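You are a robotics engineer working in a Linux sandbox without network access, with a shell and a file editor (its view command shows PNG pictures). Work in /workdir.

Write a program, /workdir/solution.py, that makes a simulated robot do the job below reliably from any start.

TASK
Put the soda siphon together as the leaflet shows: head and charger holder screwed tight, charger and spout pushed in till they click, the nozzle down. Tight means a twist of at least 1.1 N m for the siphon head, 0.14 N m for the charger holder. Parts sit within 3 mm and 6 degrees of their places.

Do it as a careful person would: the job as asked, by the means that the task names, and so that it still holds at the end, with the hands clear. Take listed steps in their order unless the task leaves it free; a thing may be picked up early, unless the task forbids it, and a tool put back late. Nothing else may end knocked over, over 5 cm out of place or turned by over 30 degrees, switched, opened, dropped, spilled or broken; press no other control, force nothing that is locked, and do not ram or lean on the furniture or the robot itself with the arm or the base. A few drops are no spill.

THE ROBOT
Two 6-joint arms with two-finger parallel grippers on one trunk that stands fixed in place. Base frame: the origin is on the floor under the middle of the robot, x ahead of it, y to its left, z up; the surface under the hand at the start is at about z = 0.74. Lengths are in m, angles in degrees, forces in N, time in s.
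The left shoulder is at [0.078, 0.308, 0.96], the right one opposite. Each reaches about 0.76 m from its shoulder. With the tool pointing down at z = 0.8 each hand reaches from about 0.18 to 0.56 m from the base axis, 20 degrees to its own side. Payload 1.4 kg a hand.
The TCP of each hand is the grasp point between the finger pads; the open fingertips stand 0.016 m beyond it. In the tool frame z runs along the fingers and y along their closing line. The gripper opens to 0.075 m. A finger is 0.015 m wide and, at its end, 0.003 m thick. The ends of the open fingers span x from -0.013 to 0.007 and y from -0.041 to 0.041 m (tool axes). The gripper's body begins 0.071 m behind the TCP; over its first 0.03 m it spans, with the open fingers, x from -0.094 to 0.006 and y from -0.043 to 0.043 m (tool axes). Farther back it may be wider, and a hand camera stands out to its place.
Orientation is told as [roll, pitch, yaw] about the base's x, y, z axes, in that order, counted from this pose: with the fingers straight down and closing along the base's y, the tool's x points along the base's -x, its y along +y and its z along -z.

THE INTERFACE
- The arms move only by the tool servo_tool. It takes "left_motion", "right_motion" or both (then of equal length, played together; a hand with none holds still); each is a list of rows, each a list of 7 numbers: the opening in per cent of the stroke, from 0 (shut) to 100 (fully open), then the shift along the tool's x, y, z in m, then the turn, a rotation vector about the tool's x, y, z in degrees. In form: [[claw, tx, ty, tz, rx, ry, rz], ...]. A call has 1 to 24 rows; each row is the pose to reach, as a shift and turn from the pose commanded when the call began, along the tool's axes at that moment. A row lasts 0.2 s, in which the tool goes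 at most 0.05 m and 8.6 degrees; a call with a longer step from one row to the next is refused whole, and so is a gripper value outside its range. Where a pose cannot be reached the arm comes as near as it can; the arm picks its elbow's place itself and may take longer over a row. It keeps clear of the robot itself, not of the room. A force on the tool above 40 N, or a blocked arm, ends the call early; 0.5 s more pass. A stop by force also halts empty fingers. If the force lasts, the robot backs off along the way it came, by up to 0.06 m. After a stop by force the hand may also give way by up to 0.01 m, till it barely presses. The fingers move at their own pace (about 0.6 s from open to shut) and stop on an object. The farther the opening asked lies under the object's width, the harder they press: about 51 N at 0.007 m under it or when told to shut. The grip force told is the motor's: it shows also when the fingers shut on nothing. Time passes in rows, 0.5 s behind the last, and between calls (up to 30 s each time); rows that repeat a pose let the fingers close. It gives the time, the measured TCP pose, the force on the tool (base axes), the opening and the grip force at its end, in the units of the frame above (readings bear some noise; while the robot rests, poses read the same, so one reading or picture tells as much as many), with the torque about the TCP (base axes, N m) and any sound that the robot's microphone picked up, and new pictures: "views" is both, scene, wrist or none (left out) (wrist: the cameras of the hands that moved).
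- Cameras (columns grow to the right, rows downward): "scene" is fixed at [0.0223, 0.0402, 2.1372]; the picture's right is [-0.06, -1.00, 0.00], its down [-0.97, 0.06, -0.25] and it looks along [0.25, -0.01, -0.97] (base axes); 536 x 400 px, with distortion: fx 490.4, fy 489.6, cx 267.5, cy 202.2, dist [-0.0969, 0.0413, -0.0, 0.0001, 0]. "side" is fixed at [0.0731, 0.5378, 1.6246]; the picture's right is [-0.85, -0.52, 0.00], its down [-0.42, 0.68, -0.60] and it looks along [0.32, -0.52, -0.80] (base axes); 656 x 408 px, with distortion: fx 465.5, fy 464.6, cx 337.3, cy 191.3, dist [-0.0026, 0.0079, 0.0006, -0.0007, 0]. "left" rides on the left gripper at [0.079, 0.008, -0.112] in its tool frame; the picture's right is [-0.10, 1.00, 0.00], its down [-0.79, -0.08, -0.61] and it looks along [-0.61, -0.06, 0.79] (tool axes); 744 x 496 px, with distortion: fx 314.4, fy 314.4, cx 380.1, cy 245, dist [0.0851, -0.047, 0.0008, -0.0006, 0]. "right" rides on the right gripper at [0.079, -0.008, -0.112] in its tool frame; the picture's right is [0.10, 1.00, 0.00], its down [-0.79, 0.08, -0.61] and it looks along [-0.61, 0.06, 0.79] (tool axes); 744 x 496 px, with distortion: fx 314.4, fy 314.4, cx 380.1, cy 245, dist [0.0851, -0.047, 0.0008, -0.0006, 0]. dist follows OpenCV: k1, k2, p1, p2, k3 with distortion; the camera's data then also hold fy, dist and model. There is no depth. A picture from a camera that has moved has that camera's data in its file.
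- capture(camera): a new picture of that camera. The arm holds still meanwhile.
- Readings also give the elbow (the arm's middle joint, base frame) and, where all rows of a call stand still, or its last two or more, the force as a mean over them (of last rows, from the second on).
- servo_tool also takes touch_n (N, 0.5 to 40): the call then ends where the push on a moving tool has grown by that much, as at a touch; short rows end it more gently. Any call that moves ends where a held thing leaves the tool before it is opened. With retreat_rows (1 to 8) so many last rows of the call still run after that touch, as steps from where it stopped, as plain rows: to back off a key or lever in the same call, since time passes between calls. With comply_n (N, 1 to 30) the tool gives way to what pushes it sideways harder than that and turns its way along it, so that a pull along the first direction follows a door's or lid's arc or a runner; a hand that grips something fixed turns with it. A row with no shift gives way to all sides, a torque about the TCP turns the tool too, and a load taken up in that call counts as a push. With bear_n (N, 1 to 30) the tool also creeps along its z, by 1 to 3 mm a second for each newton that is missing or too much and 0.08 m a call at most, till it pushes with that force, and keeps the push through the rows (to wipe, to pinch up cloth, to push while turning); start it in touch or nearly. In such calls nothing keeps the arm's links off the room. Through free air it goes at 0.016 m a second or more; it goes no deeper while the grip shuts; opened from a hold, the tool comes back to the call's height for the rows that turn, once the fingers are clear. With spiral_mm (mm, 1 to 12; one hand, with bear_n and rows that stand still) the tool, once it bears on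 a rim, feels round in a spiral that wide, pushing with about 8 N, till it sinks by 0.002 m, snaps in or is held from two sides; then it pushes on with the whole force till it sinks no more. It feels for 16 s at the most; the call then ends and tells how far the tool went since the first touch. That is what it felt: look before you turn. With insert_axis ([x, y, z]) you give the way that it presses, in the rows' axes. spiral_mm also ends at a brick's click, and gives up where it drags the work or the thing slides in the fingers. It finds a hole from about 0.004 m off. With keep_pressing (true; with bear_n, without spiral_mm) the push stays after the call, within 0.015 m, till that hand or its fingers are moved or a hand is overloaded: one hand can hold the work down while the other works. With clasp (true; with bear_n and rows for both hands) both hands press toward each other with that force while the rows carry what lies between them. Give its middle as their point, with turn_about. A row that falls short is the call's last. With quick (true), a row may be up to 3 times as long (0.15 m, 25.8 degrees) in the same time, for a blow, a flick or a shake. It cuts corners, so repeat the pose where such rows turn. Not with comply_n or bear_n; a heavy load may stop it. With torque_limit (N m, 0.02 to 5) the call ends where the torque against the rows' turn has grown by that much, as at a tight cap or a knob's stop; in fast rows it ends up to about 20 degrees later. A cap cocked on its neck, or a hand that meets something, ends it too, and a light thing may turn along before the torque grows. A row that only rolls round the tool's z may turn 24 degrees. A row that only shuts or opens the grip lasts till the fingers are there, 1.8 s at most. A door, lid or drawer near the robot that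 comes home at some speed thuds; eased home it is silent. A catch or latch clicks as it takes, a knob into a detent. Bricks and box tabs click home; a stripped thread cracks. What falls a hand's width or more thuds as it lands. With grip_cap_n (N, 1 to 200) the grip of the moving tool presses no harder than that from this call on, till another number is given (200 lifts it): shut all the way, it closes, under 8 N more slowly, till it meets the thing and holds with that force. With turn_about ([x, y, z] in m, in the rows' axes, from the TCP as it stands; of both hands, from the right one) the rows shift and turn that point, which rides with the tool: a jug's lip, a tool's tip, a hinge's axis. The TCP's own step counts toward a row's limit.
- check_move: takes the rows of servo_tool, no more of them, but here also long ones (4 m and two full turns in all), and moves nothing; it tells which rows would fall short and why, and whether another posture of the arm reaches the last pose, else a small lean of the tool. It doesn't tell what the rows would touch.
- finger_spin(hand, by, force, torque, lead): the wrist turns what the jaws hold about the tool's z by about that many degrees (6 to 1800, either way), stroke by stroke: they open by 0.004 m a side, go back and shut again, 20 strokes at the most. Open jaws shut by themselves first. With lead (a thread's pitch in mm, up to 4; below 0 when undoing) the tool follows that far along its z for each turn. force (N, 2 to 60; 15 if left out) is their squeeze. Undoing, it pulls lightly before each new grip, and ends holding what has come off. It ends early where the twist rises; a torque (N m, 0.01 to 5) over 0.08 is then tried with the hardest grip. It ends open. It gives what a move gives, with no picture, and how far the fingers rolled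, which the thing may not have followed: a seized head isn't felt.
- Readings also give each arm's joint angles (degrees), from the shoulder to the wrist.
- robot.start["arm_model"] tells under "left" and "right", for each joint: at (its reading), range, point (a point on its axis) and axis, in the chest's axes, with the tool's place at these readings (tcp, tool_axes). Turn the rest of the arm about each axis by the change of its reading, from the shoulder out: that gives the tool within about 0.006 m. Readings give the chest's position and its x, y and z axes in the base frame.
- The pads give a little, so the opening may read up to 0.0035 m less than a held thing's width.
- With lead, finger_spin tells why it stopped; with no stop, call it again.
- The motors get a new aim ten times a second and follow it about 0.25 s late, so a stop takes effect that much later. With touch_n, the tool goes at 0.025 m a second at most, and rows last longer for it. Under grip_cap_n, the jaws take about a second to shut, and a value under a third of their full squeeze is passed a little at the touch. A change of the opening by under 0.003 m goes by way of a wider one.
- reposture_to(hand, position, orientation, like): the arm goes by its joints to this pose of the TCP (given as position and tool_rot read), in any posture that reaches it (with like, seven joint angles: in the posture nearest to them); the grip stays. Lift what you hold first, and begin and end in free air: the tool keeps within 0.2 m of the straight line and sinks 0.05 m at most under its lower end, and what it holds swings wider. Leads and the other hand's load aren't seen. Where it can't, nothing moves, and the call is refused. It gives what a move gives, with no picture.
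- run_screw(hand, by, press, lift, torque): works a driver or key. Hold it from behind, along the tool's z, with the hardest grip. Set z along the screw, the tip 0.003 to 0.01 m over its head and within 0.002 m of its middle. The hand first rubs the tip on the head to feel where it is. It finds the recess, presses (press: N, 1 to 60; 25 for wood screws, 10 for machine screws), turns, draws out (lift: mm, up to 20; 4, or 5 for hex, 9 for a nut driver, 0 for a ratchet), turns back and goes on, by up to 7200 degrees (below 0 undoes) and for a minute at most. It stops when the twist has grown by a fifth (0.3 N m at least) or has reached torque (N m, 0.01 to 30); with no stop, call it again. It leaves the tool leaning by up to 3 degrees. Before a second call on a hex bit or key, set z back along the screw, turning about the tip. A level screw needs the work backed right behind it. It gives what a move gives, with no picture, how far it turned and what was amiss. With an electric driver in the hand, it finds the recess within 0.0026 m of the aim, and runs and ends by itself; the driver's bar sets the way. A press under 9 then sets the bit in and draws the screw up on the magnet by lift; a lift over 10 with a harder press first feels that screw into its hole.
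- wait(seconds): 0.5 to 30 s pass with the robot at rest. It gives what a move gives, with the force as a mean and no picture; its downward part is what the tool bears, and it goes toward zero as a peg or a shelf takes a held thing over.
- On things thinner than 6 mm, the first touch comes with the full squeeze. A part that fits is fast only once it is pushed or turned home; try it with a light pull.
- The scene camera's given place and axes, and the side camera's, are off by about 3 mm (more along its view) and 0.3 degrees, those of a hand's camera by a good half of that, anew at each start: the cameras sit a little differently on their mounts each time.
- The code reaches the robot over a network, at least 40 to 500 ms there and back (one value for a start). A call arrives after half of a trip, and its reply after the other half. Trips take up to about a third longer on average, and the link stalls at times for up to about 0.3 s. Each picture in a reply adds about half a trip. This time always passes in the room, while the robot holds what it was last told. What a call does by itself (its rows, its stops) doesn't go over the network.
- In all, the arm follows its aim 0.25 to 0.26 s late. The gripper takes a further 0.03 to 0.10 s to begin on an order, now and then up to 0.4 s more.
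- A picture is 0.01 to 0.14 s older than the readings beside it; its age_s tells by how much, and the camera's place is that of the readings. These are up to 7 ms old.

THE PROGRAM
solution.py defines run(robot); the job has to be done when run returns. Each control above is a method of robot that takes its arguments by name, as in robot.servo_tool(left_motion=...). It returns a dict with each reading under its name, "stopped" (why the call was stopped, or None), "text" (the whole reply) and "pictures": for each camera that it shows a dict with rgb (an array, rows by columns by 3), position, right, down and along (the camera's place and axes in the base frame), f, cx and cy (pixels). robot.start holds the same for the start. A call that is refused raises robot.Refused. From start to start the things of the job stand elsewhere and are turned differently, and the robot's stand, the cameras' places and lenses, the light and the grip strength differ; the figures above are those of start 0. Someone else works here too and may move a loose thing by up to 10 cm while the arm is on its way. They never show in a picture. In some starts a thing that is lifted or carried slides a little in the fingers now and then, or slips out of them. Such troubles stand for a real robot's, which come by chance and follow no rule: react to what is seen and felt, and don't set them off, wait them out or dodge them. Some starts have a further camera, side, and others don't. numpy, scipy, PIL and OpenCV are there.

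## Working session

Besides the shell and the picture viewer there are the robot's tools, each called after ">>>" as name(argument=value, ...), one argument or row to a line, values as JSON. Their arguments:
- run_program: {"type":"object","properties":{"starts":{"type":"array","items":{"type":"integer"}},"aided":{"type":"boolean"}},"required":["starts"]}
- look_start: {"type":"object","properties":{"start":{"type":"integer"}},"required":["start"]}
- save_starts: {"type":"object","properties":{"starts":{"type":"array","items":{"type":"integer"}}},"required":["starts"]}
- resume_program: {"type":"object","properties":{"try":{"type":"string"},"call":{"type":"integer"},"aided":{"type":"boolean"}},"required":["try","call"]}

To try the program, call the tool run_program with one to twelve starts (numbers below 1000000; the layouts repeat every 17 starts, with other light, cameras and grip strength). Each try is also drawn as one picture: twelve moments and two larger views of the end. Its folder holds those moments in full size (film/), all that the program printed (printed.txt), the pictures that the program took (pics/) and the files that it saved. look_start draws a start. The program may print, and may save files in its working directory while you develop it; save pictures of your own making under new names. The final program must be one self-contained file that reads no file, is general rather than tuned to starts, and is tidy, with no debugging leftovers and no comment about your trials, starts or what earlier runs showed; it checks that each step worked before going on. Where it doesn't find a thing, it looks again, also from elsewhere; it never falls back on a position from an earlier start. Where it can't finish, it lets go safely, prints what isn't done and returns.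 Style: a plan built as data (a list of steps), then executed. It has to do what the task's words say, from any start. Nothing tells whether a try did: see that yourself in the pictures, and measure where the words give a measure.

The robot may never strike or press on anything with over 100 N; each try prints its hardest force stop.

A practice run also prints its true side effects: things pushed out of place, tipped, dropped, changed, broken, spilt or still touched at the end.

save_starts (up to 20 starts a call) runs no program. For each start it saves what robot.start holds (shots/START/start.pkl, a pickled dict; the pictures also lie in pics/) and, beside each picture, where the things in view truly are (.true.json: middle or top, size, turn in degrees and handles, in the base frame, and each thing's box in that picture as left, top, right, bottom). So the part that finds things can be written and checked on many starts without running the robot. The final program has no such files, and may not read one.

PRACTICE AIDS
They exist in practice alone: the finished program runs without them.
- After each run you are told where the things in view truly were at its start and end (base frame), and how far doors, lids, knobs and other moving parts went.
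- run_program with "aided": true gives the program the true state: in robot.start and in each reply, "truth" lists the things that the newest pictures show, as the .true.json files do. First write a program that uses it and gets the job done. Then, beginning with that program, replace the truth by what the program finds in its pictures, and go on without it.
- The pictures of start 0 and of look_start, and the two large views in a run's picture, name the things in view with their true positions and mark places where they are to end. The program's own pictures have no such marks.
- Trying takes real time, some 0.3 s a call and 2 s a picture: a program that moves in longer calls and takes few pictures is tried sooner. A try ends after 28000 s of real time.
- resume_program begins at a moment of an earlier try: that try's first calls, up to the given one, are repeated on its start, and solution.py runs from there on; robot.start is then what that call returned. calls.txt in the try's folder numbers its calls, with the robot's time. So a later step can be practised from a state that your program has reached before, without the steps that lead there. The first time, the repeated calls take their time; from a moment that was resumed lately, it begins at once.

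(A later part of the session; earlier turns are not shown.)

>>> run_program(
  starts=[100,101,102,103,104,105,106,107,108,109,110,111],
  aided=false,
)

```text
start 100: the program ran to its end; ended at 1312 s after 681 calls; force stops 0; side effects: none; picture: runs/039_start100/film.png
truly, at the start (base frame, m): siphon foot middle [0.397, 0.108, 0.751], turned 67.0 degrees; siphon bottle middle [0.283, 0.077, 0.822], turned -76.0 degrees; neck sleeve middle [0.202, 0.062, 0.768], turned -29.0 degrees; riser tube middle [0.358, -0.043, 0.75], turned 71.0 degrees; head gasket middle [0.208, 0.166, 0.743], turned 58.0 degrees; siphon head middle [0.439, -0.217, 0.774], turned 170.0 degrees; siphon spout middle [0.292, -0.22, 0.778], turned -90.0 degrees; soda charger middle [0.253, -0.28, 0.772], turned 77.0 degrees; charger holder middle [0.238, -0.006, 0.777], turned 72.0 degrees; drying block middle [0.29, -0.17, 0.76], turned -90.0 degrees; leaflet middle [0.583, 0.104, 0.873], turned -90.0 degrees; gold strainer lid middle [0.315, 0.53, 0.764], turned -90.0 degrees
truly, at the end (base frame, m): siphon foot middle [0.331, -0.034, 0.751], turned -32.0 degrees; siphon bottle middle [0.331, -0.034, 0.827], turned -15.0 degrees; neck sleeve middle [0.331, -0.034, 0.888], turned -20.0 degrees; riser tube middle [0.331, -0.035, 0.851], turned 166.0 degrees; head gasket middle [0.331, -0.035, 0.924], turned -179.0 degrees; siphon head middle [0.355, -0.032, 0.932], turned -27.0 degrees; siphon spout middle [0.309, -0.079, 0.953], turned 153.0 degrees; soda charger middle [0.377, -0.058, 0.977], turned -12.0 degrees; charger holder middle [0.377, -0.058, 0.977], turned -8.0 degrees; garnish tin middle [0.195, -0.49, 0.752], turned -90.0 degrees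; drying block middle [0.291, -0.17, 0.76], turned -89.0 degrees; gold strainer lid middle [0.315, 0.53, 0.764], turned -90.0 degrees; ice block middle [0.21, 0.57, 0.757], turned -96.0 degrees; syrup flask middle [0.265, -0.576, 0.751], turned -93.0 degrees; gold shaker cap middle [0.41, 0.53, 0.751], turned -90.0 degrees; gold shaker tin middle [0.315, 0.635, 0.795], turned -90.0 degrees
truly, parts that move: blue pizza box inner wall turns from 90 (shut) to 0 (open) degrees: 0 at the start, 0 to 0 on the way, 0 at the end; blue pizza box wall top turns from 90 (shut) to 0 (open) degrees: -0 at the start, -0 to -0 on the way, -0 at the end
The siphon is put together.

start 101: the program ran to its end; ended at 1042 s after 577 calls; force stops 0; side effects: none; picture: runs/039_start101/film.png
truly, at the start (base frame, m): siphon foot middle [0.343, 0.187, 0.751], turned 98.0 degrees; siphon bottle middle [0.389, -0.168, 0.822], turned 79.0 degrees; neck sleeve middle [0.39, -0.078, 0.768], turned 82.0 degrees; riser tube middle [0.494, 0.001, 0.75], turned 6.0 degrees; head gasket middle [0.334, -0.069, 0.743], turned -165.0 degrees; siphon head middle [0.458, -0.316, 0.774], turned -115.0 degrees; siphon spout middle [0.355, -0.356, 0.778], turned -90.0 degrees; soda charger middle [0.298, -0.162, 0.772], turned 167.0 degrees; charger holder middle [0.561, -0.336, 0.777], turned 120.0 degrees; garnish tin middle [0.245, -0.59, 0.752], turned -90.0 degrees; gin flask middle [0.175, -0.674, 0.751], turned -86.0 degrees; syrup flask middle [0.315, -0.676, 0.751], turned -93.0 degrees; drying block middle [0.353, -0.306, 0.76], turned -90.0 degrees; leaflet middle [0.644, -0.07, 0.873], turned -90.0 degrees; blue pizza box inner wall middle [0.245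, -0.784, 0.741], turned to 0.0 degrees (shut 90.0, open 0.0); gold strainer lid middle [0.365, 0.43, 0.764], turned -90.0 degrees
truly, at the end (base frame, m): siphon foot middle [0.276, -0.065, 0.751], turned -171.0 degrees; siphon bottle middle [0.277, -0.066, 0.827], turned -29.0 degrees; neck sleeve middle [0.276, -0.066, 0.888], turned -33.0 degrees; riser tube middle [0.276, -0.066, 0.851], turned -179.0 degrees; head gasket middle [0.276, -0.066, 0.924], turned 142.0 degrees; siphon head middle [0.301, -0.068, 0.932], turned -38.0 degrees; siphon spout middle [0.246, -0.104, 0.933], turned -38.0 degrees; soda charger middle [0.317, -0.098, 0.977], turned 91.0 degrees; charger holder middle [0.318, -0.098, 0.977], turned -110.0 degrees; drying block middle [0.353, -0.307, 0.76], turned -90.0 degrees; gold strainer lid middle [0.365, 0.43, 0.764], turned -90.0 degrees; ice block middle [0.26, 0.47, 0.757], turned -96.0 degrees; gold shaker tin middle [0.365, 0.535, 0.795], turned -90.0 degrees; ice dish middle [0.26, 0.5, 0.744], turned -90.0 degrees; ice block middle [0.26, 0.53, 0.757], turned -82.0 degrees; gold shaker cap middle [0.46, 0.43, 0.751], turned -90.0 degrees
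truly, parts that move: blue pizza box inner wall turns from 90 (shut) to 0 (open) degrees: 0 at the start, 0 to 0 on the way, 0 at the end
The siphon is put together.

start 102: the program ran to its end; ended at 1007 s after 535 calls; force stops 0; side effects: none; picture: runs/039_start102/film.png
truly, at the start (base frame, m): siphon foot middle [0.489, -0.088, 0.751], turned 30.0 degrees; siphon bottle middle [0.423, 0.121, 0.822], turned 33.0 degrees; neck sleeve middle [0.487, 0.026, 0.768], turned -180.0 degrees; riser tube middle [0.552, 0.033, 0.75], turned -172.0 degrees; head gasket middle [0.537, 0.142, 0.743], turned 130.0 degrees; siphon head middle [0.352, -0.027, 0.774], turned 160.0 degrees; siphon spout middle [0.319, -0.327, 0.778], turned -104.0 degrees; soda charger middle [0.485, -0.351, 0.772], turned 150.0 degrees; charger holder middle [0.517, -0.209, 0.777], turned -31.0 degrees; drying block middle [0.329, -0.278, 0.76], turned -104.0 degrees; ice block middle [0.31, 0.47, 0.757], turned -96.0 degrees; ice block middle [0.31, 0.53, 0.757], turned -82.0 degrees; ice dish middle [0.31, 0.5, 0.744], turned -90.0 degrees; gold strainer lid middle [0.415, 0.43, 0.764], turned -90.0 degrees; gold shaker tin middle [0.415, 0.535, 0.795], turned -90.0 degrees; gold shaker cap middle [0.51, 0.43, 0.751], turned -90.0 degrees
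truly, at the end (base frame, m): siphon foot middle [0.309, -0.124, 0.751], turned -146.0 degrees; siphon bottle middle [0.307, -0.125, 0.827], turned -57.0 degrees; neck sleeve middle [0.308, -0.125, 0.888], turned -90.0 degrees; riser tube middle [0.308, -0.125, 0.851], turned 10.0 degrees; head gasket middle [0.307, -0.125, 0.924], turned 53.0 degrees; siphon head middle [0.331, -0.126, 0.932], turned -36.0 degrees; siphon spout middle [0.279, -0.164, 0.933], turned -36.0 degrees; soda charger middle [0.349, -0.155, 0.977], turned 108.0 degrees; charger holder middle [0.349, -0.156, 0.977], turned -65.0 degrees; drying block middle [0.332, -0.282, 0.76], turned -105.0 degrees; ice block middle [0.31, 0.47, 0.757], turned -96.0 degrees; gold strainer lid middle [0.415, 0.43, 0.764], turned -90.0 degrees; ice dish middle [0.31, 0.5, 0.744], turned -90.0 degrees; ice block middle [0.31, 0.53, 0.757], turned -82.0 degrees; gold shaker tin middle [0.415, 0.535, 0.795], turned -90.0 degrees; garnish tin middle [0.295, -0.59, 0.752], turned -90.0 degrees
The siphon is put together.

start 103: the program ran to its end; ended at 1302 s after 569 calls; force stops 0; side effects: none; picture: runs/039_start103/film.png
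truly, at the start (base frame, m): siphon foot middle [0.402, 0.065, 0.751], turned -123.0 degrees; siphon bottle middle [0.341, 0.203, 0.822], turned 44.0 degrees; neck sleeve middle [0.324, -0.047, 0.768], turned 25.0 degrees; riser tube middle [0.366, -0.16, 0.827], turned 62.0 degrees; head gasket middle [0.364, 0.323, 0.743], turned 93.0 degrees; siphon head middle [0.469, -0.162, 0.774], turned 173.0 degrees; siphon spout middle [0.353, -0.23, 0.778], turned -92.0 degrees; soda charger middle [0.375, -0.046, 0.772], turned -41.0 degrees; charger holder middle [0.489, -0.279, 0.777], turned -12.0 degrees; garnish tin middle [0.245, -0.49, 0.752], turned -90.0 degrees; syrup flask middle [0.316, -0.575, 0.751], turned -93.0 degrees; gin flask middle [0.176, -0.574, 0.751], turned -86.0 degrees; blue pizza box inner wall middle [0.245, -0.684, 0.741], turned to 0.0 degrees (shut 90.0, open 0.0); blue pizza box wall top middle [0.245, -0.712, 0.741], turned to -0.0 degrees (shut 90.0, open 0.0); blue pizza box front wall middle [0.245, -0.741, 0.741], turned to -0.0 degrees (shut 90.0, open 0.0); blue pizza box left front ear middle [0.362, -0.741, 0.741], turned to -0.0 degrees (shut 90.0, open 0.0)
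truly, at the end (base frame, m): siphon foot middle [0.275, -0.056, 0.751], turned -174.0 degrees; siphon bottle middle [0.275, -0.056, 0.827], turned -93.0 degrees; neck sleeve middle [0.274, -0.055, 0.888], turned 46.0 degrees; riser tube middle [0.274, -0.055, 0.851], turned -135.0 degrees; head gasket middle [0.274, -0.055, 0.924], turned -157.0 degrees; siphon head middle [0.299, -0.055, 0.932], turned -31.0 degrees; siphon spout middle [0.25, -0.098, 0.933], turned -31.0 degrees; soda charger middle [0.319, -0.082, 0.977], turned 175.0 degrees; charger holder middle [0.319, -0.083, 0.977], turned -14.0 degrees; garnish tin middle [0.245, -0.49, 0.752], turned -90.0 degrees; drying block middle [0.353, -0.181, 0.76], turned -91.0 degrees; gold strainer lid middle [0.365, 0.53, 0.764], turned -90.0 degrees; syrup flask middle [0.316, -0.575, 0.751], turned -93.0 degrees; gin flask middle [0.176, -0.574, 0.751], turned -86.0 degrees; gold shaker cap middle [0.46, 0.53, 0.751], turned -90.0 degrees; blue pizza box inner wall middle [0.245, -0.684, 0.741], turned to 0.0 degrees (shut 90.0, open 0.0)
truly, parts that move: blue pizza box inner wall turns from 90 (shut) to 0 (open) degrees: 0 at the start, 0 to 0 on the way, 0 at the end; blue pizza box wall top turns from 90 (shut) to 0 (open) degrees: -0 at the start, -0 to -0 on the way, -0 at the end; blue pizza box front wall turns from 90 (shut) to 0 (open) degrees: -0 at the start, -0 to -0 on the way, -0 at the end; blue pizza box left front ear turns from 90 (shut) to 0 (open) degrees: -0 at the start, -0 to -0 on the way, -0 at the end
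The siphon is put together.

start 104: the program ran to its end; ended at 1080 s after 598 calls; force stops 0; side effects: none; picture: runs/039_start104/film.png
truly, at the start (base frame, m): siphon foot middle [0.394, 0.05, 0.751], turned 170.0 degrees; siphon bottle middle [0.31, -0.058, 0.822], turned -79.0 degrees; neck sleeve middle [0.278, -0.142, 0.768], turned 81.0 degrees; riser tube middle [0.257, -0.264, 0.75], turned -25.0 degrees; head gasket middle [0.334, 0.186, 0.743], turned 144.0 degrees; siphon head middle [0.577, -0.432, 0.774], turned -59.0 degrees; siphon spout middle [0.447, -0.257, 0.778], turned -60.0 degrees; soda charger middle [0.433, -0.103, 0.772], turned -167.0 degrees; charger holder middle [0.365, -0.344, 0.777], turned -28.0 degrees; drying block middle [0.42, -0.215, 0.76], turned -60.0 degrees; leaflet middle [0.639, -0.12, 0.873], turned -91.0 degrees; gold strainer lid middle [0.365, 0.38, 0.764], turned -90.0 degrees; gold shaker cap middle [0.46, 0.38, 0.751], turned -90.0 degrees; ice block middle [0.26, 0.42, 0.757], turned -96.0 degrees; ice dish middle [0.26, 0.45, 0.744], turned -90.0 degrees; gold shaker tin middle [0.365, 0.485, 0.795], turned -90.0 degrees
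truly, at the end (base frame, m): siphon foot middle [0.31, -0.051, 0.751], turned 68.0 degrees; siphon bottle middle [0.309, -0.051, 0.827], turned 105.0 degrees; neck sleeve middle [0.309, -0.052, 0.888], turned 135.0 degrees; riser tube middle [0.309, -0.052, 0.851], turned -106.0 degrees; head gasket middle [0.309, -0.052, 0.924], turned -100.0 degrees; siphon head middle [0.333, -0.052, 0.932], turned -34.0 degrees; siphon spout middle [0.282, -0.092, 0.933], turned -34.0 degrees; soda charger middle [0.353, -0.081, 0.977], turned 178.0 degrees; charger holder middle [0.352, -0.081, 0.977], turned -24.0 degrees; ice block middle [0.26, 0.42, 0.757], turned -96.0 degrees; gold strainer lid middle [0.365, 0.38, 0.764], turned -90.0 degrees; gold shaker tin middle [0.365, 0.485, 0.795], turned -90.0 degrees; ice block middle [0.26, 0.48, 0.757], turned -82.0 degrees; ice dish middle [0.26, 0.45, 0.744], turned -90.0 degrees; drying block middle [0.42, -0.215, 0.76], turned -60.0 degrees; gold shaker cap middle [0.46, 0.38, 0.751], turned -90.0 degrees
Trouble: the foot has slipped out of the fingers.
Trouble: the foot has slipped out of the fingers.
The siphon is put together.

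start 105: the program ran to its end; ended at 1161 s after 554 calls; force stops 0; side effects: none; picture: runs/039_start105/film.png
truly, at the start (base frame, m): siphon foot middle [0.407, -0.029, 0.751], turned 4.0 degrees; siphon bottle middle [0.268, 0.033, 0.822], turned 55.0 degrees; neck sleeve middle [0.371, 0.107, 0.768], turned 118.0 degrees; riser tube middle [0.223, -0.098, 0.75], turned -41.0 degrees; head gasket middle [0.342, 0.198, 0.743], turned 116.0 degrees; siphon head middle [0.353, -0.268, 0.774], turned -84.0 degrees; siphon spout middle [0.238, -0.321, 0.778], turned -83.0 degrees; soda charger middle [0.441, -0.341, 0.772], turned 72.0 degrees; charger holder middle [0.441, -0.143, 0.777], turned -25.0 degrees; drying block middle [0.23, -0.272, 0.76], turned -83.0 degrees; leaflet middle [0.594, -0.07, 0.873], turned -90.0 degrees; gold strainer lid middle [0.315, 0.43, 0.764], turned -90.0 degrees; gold shaker cap middle [0.41, 0.43, 0.751], turned -90.0 degrees; ice block middle [0.21, 0.47, 0.757], turned -96.0 degrees; gold shaker tin middle [0.315, 0.535, 0.795], turned -90.0 degrees; ice dish middle [0.21, 0.5, 0.744], turned -90.0 degrees
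truly, at the end (base frame, m): siphon foot middle [0.334, -0.102, 0.751], turned -35.0 degrees; siphon bottle middle [0.334, -0.102, 0.827], turned 17.0 degrees; neck sleeve middle [0.334, -0.103, 0.888], turned -134.0 degrees; riser tube middle [0.334, -0.102, 0.851], turned 6.0 degrees; head gasket middle [0.334, -0.102, 0.924], turned 111.0 degrees; siphon head middle [0.358, -0.103, 0.932], turned -36.0 degrees; siphon spout middle [0.305, -0.142, 0.933], turned -36.0 degrees; soda charger middle [0.376, -0.133, 0.977], turned 10.0 degrees; charger holder middle [0.376, -0.132, 0.977], turned -29.0 degrees; drying block middle [0.232, -0.272, 0.76], turned -82.0 degrees; gold strainer lid middle [0.315, 0.43, 0.764], turned -90.0 degrees; gold shaker tin middle [0.315, 0.535, 0.795], turned -90.0 degrees; gold shaker cap middle [0.41, 0.43, 0.751], turned -90.0 degrees; garnish tin middle [0.195, -0.59, 0.752], turned -90.0 degrees; syrup flask middle [0.265, -0.676, 0.751], turned -93.0 degrees; gin flask middle [0.125, -0.674, 0.751], turned -86.0 degrees
The siphon is put together.

start 106: the program ran to its end; ended at 1293 s after 599 calls; force stops 0; side effects: none; picture: runs/039_start106/film.png
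truly, at the start (base frame, m): siphon foot middle [0.364, -0.025, 0.751], turned -167.0 degrees; siphon bottle middle [0.482, 0.119, 0.822], turned 11.0 degrees; neck sleeve middle [0.265, -0.057, 0.768], turned 164.0 degrees; riser tube middle [0.513, -0.473, 0.75], turned -177.0 degrees; head gasket middle [0.276, 0.126, 0.743], turned -23.0 degrees; siphon head middle [0.46, -0.204, 0.774], turned -73.0 degrees; siphon spout middle [0.351, -0.302, 0.778], turned -90.0 degrees; soda charger middle [0.347, -0.11, 0.772], turned 10.0 degrees; charger holder middle [0.232, -0.269, 0.777], turned -88.0 degrees; drying block middle [0.349, -0.252, 0.76], turned -90.0 degrees; leaflet middle [0.644, -0.12, 0.873], turned -90.0 degrees; gold strainer lid middle [0.365, 0.38, 0.764], turned -90.0 degrees; ice block middle [0.26, 0.42, 0.757], turned -96.0 degrees; gold shaker cap middle [0.46, 0.38, 0.751], turned -90.0 degrees; garnish tin middle [0.245, -0.64, 0.752], turned -90.0 degrees
truly, at the end (base frame, m): siphon foot middle [0.277, -0.047, 0.751], turned 58.0 degrees; siphon bottle middle [0.276, -0.048, 0.827], turned 144.0 degrees; neck sleeve middle [0.276, -0.049, 0.888], turned 23.0 degrees; riser tube middle [0.276, -0.048, 0.851], turned -127.0 degrees; head gasket middle [0.276, -0.049, 0.924], turned 114.0 degrees; siphon head middle [0.3, -0.046, 0.932], turned -30.0 degrees; siphon spout middle [0.251, -0.09, 0.933], turned -30.0 degrees; soda charger middle [0.321, -0.074, 0.977], turned 158.0 degrees; charger holder middle [0.321, -0.074, 0.977], turned -132.0 degrees; ice block middle [0.26, 0.42, 0.757], turned -96.0 degrees; drying block middle [0.35, -0.252, 0.76], turned -90.0 degrees; gold strainer lid middle [0.365, 0.38, 0.764], turned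 -90.0 degrees; ice block middle [0.26, 0.48, 0.757], turned -82.0 degrees; ice dish middle [0.26, 0.45, 0.744], turned -90.0 degrees; gold shaker tin middle [0.365, 0.485, 0.795], turned -90.0 degrees; gold shaker cap middle [0.46, 0.38, 0.751], turned -90.0 degrees
The siphon is put together.

start 107: the program ran to its end; ended at 1164 s after 586 calls; force stops 0; side effects: none; picture: runs/039_start107/film.png
truly, at the start (base frame, m): siphon foot middle [0.409, 0.031, 0.751], turned -72.0 degrees; siphon bottle middle [0.534, 0.123, 0.822], turned 100.0 degrees; neck sleeve middle [0.36, -0.153, 0.768], turned -111.0 degrees; riser tube middle [0.274, -0.19, 0.75], turned -162.0 degrees; head gasket middle [0.29, 0.146, 0.743], turned -115.0 degrees; siphon head middle [0.277, -0.017, 0.774], turned 13.0 degrees; siphon spout middle [0.342, -0.32, 0.778], turned -90.0 degrees; soda charger middle [0.306, -0.136, 0.772], turned 157.0 degrees; charger holder middle [0.258, -0.379, 0.777], turned 77.0 degrees; drying block middle [0.34, -0.27, 0.76], turned -90.0 degrees; leaflet middle [0.638, -0.19, 0.873], turned -93.0 degrees; garnish tin middle [0.245, -0.59, 0.752], turned -90.0 degrees; syrup flask middle [0.315, -0.676, 0.751], turned -93.0 degrees; gold strainer lid middle [0.365, 0.43, 0.764], turned -90.0 degrees
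truly, at the end (base frame, m): siphon foot middle [0.378, -0.058, 0.751], turned 109.0 degrees; siphon bottle middle [0.378, -0.059, 0.827], turned -6.0 degrees; neck sleeve middle [0.378, -0.058, 0.888], turned -99.0 degrees; riser tube middle [0.378, -0.059, 0.851], turned 4.0 degrees; siphon head middle [0.402, -0.057, 0.932], turned -28.0 degrees; siphon spout middle [0.356, -0.103, 0.933], turned -28.0 degrees; soda charger middle [0.424, -0.083, 0.977], turned 137.0 degrees; charger holder middle [0.424, -0.084, 0.977], turned -140.0 degrees; drying block middle [0.342, -0.272, 0.76], turned -88.0 degrees; ice block middle [0.26, 0.47, 0.757], turned -96.0 degrees; gold strainer lid middle [0.365, 0.43, 0.764], turned -90.0 degrees; ice dish middle [0.26, 0.5, 0.744], turned -90.0 degrees; gold shaker tin middle [0.365, 0.535, 0.795], turned -90.0 degrees; ice block middle [0.26, 0.53, 0.757], turned -82.0 degrees; gold shaker cap middle [0.46, 0.43, 0.751], turned -90.0 degrees; garnish tin middle [0.245, -0.59, 0.752], turned -90.0 degrees
truly, parts that move: blue pizza box inner wall turns from 90 (shut) to 0 (open) degrees: 0 at the start, 0 to 0 on the way, 0 at the end; blue pizza box wall top turns from 90 (shut) to 0 (open) degrees: -0 at the start, -0 to -0 on the way, -0 at the end
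The siphon is put together.

start 108: the program ran to its end; ended at 1173 s after 621 calls; force stops 0; side effects: none; picture: runs/039_start108/film.png
truly, at the start (base frame, m): siphon foot middle [0.455, 0.031, 0.751], turned 145.0 degrees; siphon bottle middle [0.417, 0.171, 0.822], turned 57.0 degrees; neck sleeve middle [0.276, 0.137, 0.768], turned -176.0 degrees; riser tube middle [0.282, -0.057, 0.75], turned 32.0 degrees; head gasket middle [0.476, 0.332, 0.743], turned -158.0 degrees; siphon head middle [0.345, -0.35, 0.774], turned -166.0 degrees; siphon spout middle [0.432, -0.193, 0.778], turned -80.0 degrees; soda charger middle [0.494, -0.27, 0.772], turned 72.0 degrees; charger holder middle [0.504, -0.117, 0.777], turned 13.0 degrees; drying block middle [0.421, -0.145, 0.76], turned -80.0 degrees; gold strainer lid middle [0.365, 0.48, 0.764], turned -90.0 degrees; gold shaker cap middle [0.46, 0.48, 0.751], turned -90.0 degrees; leaflet middle [0.64, 0.007, 0.873], turned -89.0 degrees; ice block middle [0.26, 0.52, 0.757], turned -96.0 degrees; ice dish middle [0.26, 0.55, 0.744], turned -90.0 degrees; gold shaker tin middle [0.365, 0.585, 0.795], turned -90.0 degrees
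truly, at the end (base frame, m): siphon foot middle [0.336, -0.019, 0.751], turned 172.0 degrees; siphon bottle middle [0.335, -0.019, 0.827], turned 27.0 degrees; neck sleeve middle [0.336, -0.019, 0.888], turned -152.0 degrees; riser tube middle [0.335, -0.019, 0.851], turned -8.0 degrees; head gasket middle [0.336, -0.019, 0.924], turned 71.0 degrees; siphon head middle [0.359, -0.015, 0.932], turned -24.0 degrees; siphon spout middle [0.315, -0.064, 0.933], turned -24.0 degrees; soda charger middle [0.383, -0.04, 0.977], turned 11.0 degrees; charger holder middle [0.383, -0.04, 0.977], turned 37.0 degrees; ice block middle [0.26, 0.52, 0.757], turned -96.0 degrees; garnish tin middle [0.245, -0.54, 0.752], turned -90.0 degrees; gold strainer lid middle [0.365, 0.48, 0.764], turned -90.0 degrees; ice dish middle [0.26, 0.55, 0.744], turned -90.0 degrees; ice block middle [0.26, 0.58, 0.757], turned -82.0 degrees; gold shaker tin middle [0.365, 0.585, 0.795], turned -90.0 degrees; drying block middle [0.42, -0.145, 0.76], turned -80.0 degrees
Trouble: the head has slipped out of the fingers.
The siphon is put together.

start 109: the program ran to its end; ended at 1073 s after 558 calls; force stops 0; side effects: none; picture: runs/039_start109/film.png
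truly, at the start (base frame, m): siphon foot middle [0.49, 0.238, 0.751], turned 0.0 degrees; siphon bottle middle [0.423, 0.108, 0.822], turned 120.0 degrees; neck sleeve middle [0.236, 0.137, 0.768], turned -34.0 degrees; riser tube middle [0.283, -0.057, 0.75], turned -145.0 degrees; head gasket middle [0.25, 0.032, 0.743], turned -14.0 degrees; siphon head middle [0.39, -0.007, 0.774], turned 91.0 degrees; siphon spout middle [0.342, -0.27, 0.778], turned -90.0 degrees; soda charger middle [0.416, -0.138, 0.772], turned -41.0 degrees; charger holder middle [0.254, -0.191, 0.777], turned -71.0 degrees; drying block middle [0.34, -0.22, 0.76], turned -90.0 degrees; leaflet middle [0.644, -0.02, 0.873], turned -90.0 degrees; gold strainer lid middle [0.365, 0.48, 0.764], turned -90.0 degrees; gold shaker cap middle [0.46, 0.48, 0.751], turned -90.0 degrees; ice block middle [0.26, 0.52, 0.757], turned -96.0 degrees
truly, at the end (base frame, m): siphon foot middle [0.284, -0.065, 0.751], turned -130.0 degrees; siphon bottle middle [0.282, -0.065, 0.827], turned 164.0 degrees; neck sleeve middle [0.283, -0.065, 0.888], turned 18.0 degrees; riser tube middle [0.282, -0.064, 0.851], turned 1.0 degrees; head gasket middle [0.282, -0.065, 0.924], turned 155.0 degrees; siphon head middle [0.306, -0.067, 0.932], turned -38.0 degrees; siphon spout middle [0.252, -0.103, 0.933], turned -38.0 degrees; soda charger middle [0.323, -0.097, 0.977], turned 26.0 degrees; charger holder middle [0.323, -0.097, 0.977], turned -93.0 degrees; drying block middle [0.342, -0.221, 0.76], turned -89.0 degrees; gold strainer lid middle [0.365, 0.48, 0.764], turned -90.0 degrees; ice block middle [0.26, 0.52, 0.757], turned -96.0 degrees; garnish tin middle [0.245, -0.54, 0.752], turned -90.0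 degrees; ice dish middle [0.26, 0.55, 0.744], turned -90.0 degrees; ice block middle [0.26, 0.58, 0.757], turned -82.0 degrees; gold shaker tin middle [0.365, 0.585, 0.795], turned -90.0 degrees
The siphon is put together.

start 110: the program ran to its end; ended at 1077 s after 584 calls; force stops 0; side effects: none; picture: runs/039_start110/film.png
truly, at the start (base frame, m): siphon foot middle [0.465, -0.149, 0.751], turned -87.0 degrees; siphon bottle middle [0.495, 0.149, 0.822], turned 68.0 degrees; neck sleeve middle [0.409, 0.018, 0.768], turned -153.0 degrees; riser tube middle [0.304, -0.101, 0.75], turned 74.0 degrees; head gasket middle [0.367, 0.087, 0.743], turned 47.0 degrees; siphon head middle [0.44, -0.288, 0.774], turned 72.0 degrees; siphon spout middle [0.325, -0.382, 0.778], turned -65.0 degrees; soda charger middle [0.48, -0.413, 0.772], turned -57.0 degrees; charger holder middle [0.322, -0.212, 0.777], turned 28.0 degrees; drying block middle [0.302, -0.337, 0.76], turned -65.0 degrees; garnish tin middle [0.245, -0.64, 0.752], turned -90.0 degrees; leaflet middle [0.644, -0.12, 0.873], turned -90.0 degrees; gold strainer lid middle [0.365, 0.38, 0.764], turned -90.0 degrees; ice block middle [0.26, 0.42, 0.757], turned -96.0 degrees; gold shaker cap middle [0.46, 0.38, 0.751], turned -90.0 degrees; syrup flask middle [0.315, -0.726, 0.751], turned -93.0 degrees
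truly, at the end (base frame, m): siphon foot middle [0.307, -0.032, 0.751], turned -103.0 degrees; siphon bottle middle [0.307, -0.032, 0.827], turned 108.0 degrees; neck sleeve middle [0.306, -0.032, 0.888], turned -21.0 degrees; riser tube middle [0.306, -0.032, 0.851], turned -18.0 degrees; head gasket middle [0.307, -0.032, 0.924], turned 91.0 degrees; siphon head middle [0.33, -0.029, 0.932], turned -26.0 degrees; siphon spout middle [0.285, -0.076, 0.933], turned -26.0 degrees; soda charger middle [0.353, -0.056, 0.977], turned -81.0 degrees; charger holder middle [0.353, -0.055, 0.977], turned -8.0 degrees; drying block middle [0.304, -0.338, 0.76], turned -64.0 degrees; ice block middle [0.26, 0.42, 0.757], turned -96.0 degrees; gold strainer lid middle [0.365, 0.38, 0.764], turned -90.0 degrees; ice dish middle [0.26, 0.45, 0.744], turned -90.0 degrees; ice block middle [0.26, 0.48, 0.757], turned -82.0 degrees; gold shaker tin middle [0.365, 0.485, 0.795], turned -90.0 degrees; gold shaker cap middle [0.46, 0.38, 0.751], turned -90.0 degrees
Trouble: the foot is not where it was.
The siphon is put together.

start 111: the program ran to its end; ended at 1276 s after 625 calls; force stops 0; side effects: none; picture: runs/039_start111/film.png
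truly, at the start (base frame, m): siphon foot middle [0.353, -0.092, 0.751], turned -178.0 degrees; siphon bottle middle [0.427, 0.233, 0.822], turned 85.0 degrees; neck sleeve middle [0.356, 0.059, 0.768], turned 2.0 degrees; riser tube middle [0.474, 0.074, 0.75], turned 96.0 degrees; head gasket middle [0.452, 0.011, 0.743], turned -97.0 degrees; siphon head middle [0.501, -0.13, 0.774], turned -139.0 degrees; siphon spout middle [0.392, -0.32, 0.778], turned -90.0 degrees; soda charger middle [0.494, -0.406, 0.772], turned 161.0 degrees; charger holder middle [0.327, -0.415, 0.777], turned 116.0 degrees; ice block middle [0.31, 0.47, 0.757], turned -96.0 degrees; gold strainer lid middle [0.415, 0.43, 0.764], turned -90.0 degrees; ice dish middle [0.31, 0.5, 0.744], turned -90.0 degrees; ice block middle [0.31, 0.53, 0.757], turned -82.0 degrees; drying block middle [0.39, -0.27, 0.76], turned -90.0 degrees; gold shaker tin middle [0.415, 0.535, 0.795], turned -90.0 degrees; gold shaker cap middle [0.51, 0.43, 0.751], turned -90.0 degrees
truly, at the end (base frame, m): siphon foot middle [0.33, -0.069, 0.751], turned 158.0 degrees; siphon bottle middle [0.33, -0.068, 0.827], turned -7.0 degrees; neck sleeve middle [0.33, -0.068, 0.888], turned 38.0 degrees; riser tube middle [0.33, -0.068, 0.851], turned -23.0 degrees; head gasket middle [0.331, -0.069, 0.924], turned 6.0 degrees; siphon head middle [0.354, -0.064, 0.932], turned -24.0 degrees; siphon spout middle [0.31, -0.113, 0.933], turned -24.0 degrees; soda charger middle [0.377, -0.089, 0.977], turned 122.0 degrees; charger holder middle [0.377, -0.09, 0.977], turned 107.0 degrees; ice block middle [0.31, 0.47, 0.757], turned -96.0 degrees; drying block middle [0.39, -0.27, 0.76], turned -90.0 degrees;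 gold strainer lid middle [0.415, 0.43, 0.764], turned -90.0 degrees; ice dish middle [0.31, 0.5, 0.744], turned -90.0 degrees; ice block middle [0.31, 0.53, 0.757], turned -82.0 degrees; gold shaker tin middle [0.415, 0.535, 0.795], turned -90.0 degrees; garnish tin middle [0.295, -0.59, 0.752], turned -90.0 degrees
truly, parts that move: blue pizza box inner wall turns from 90 (shut) to 0 (open) degrees: 0 at the start, 0 to 0 on the way, 0 at the end; blue pizza box left front ear turns from 90 (shut) to 0 (open) degrees: -0 at the start, -0 to -0 on the way, -0 at the end; blue pizza box wall top turns from 90 (shut) to 0 (open) degrees: -0 at the start, -0 to -0 on the way, -0 at the end
Trouble: the hand does not get to the bottle.
Trouble: the hand does not get to the bottle.
The siphon is put together.
```

```bash
cd /workdir && ls runs/039_start100 && ls runs/039_start100/pics | wc -l && cat runs/039_start100/printed.txt | head -40 && wc -l src/*.py && cmp solution.py bak/solution_final1.py
```

```text
calls.txt
film
film.png
pics
printed.txt
solution.py
372
The siphon is put together.
   333 src/a_geom.py
    65 src/b_shapes.py
    84 src/c_arm.py
   189 src/d_belief.py
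   280 src/e_vision.py
   325 src/f_find.py
   145 src/g_space.py
   237 src/h_motion.py
   405 src/i_plan.py
   570 src/j_job.py
    47 src/k_main.py
  2680 total
```

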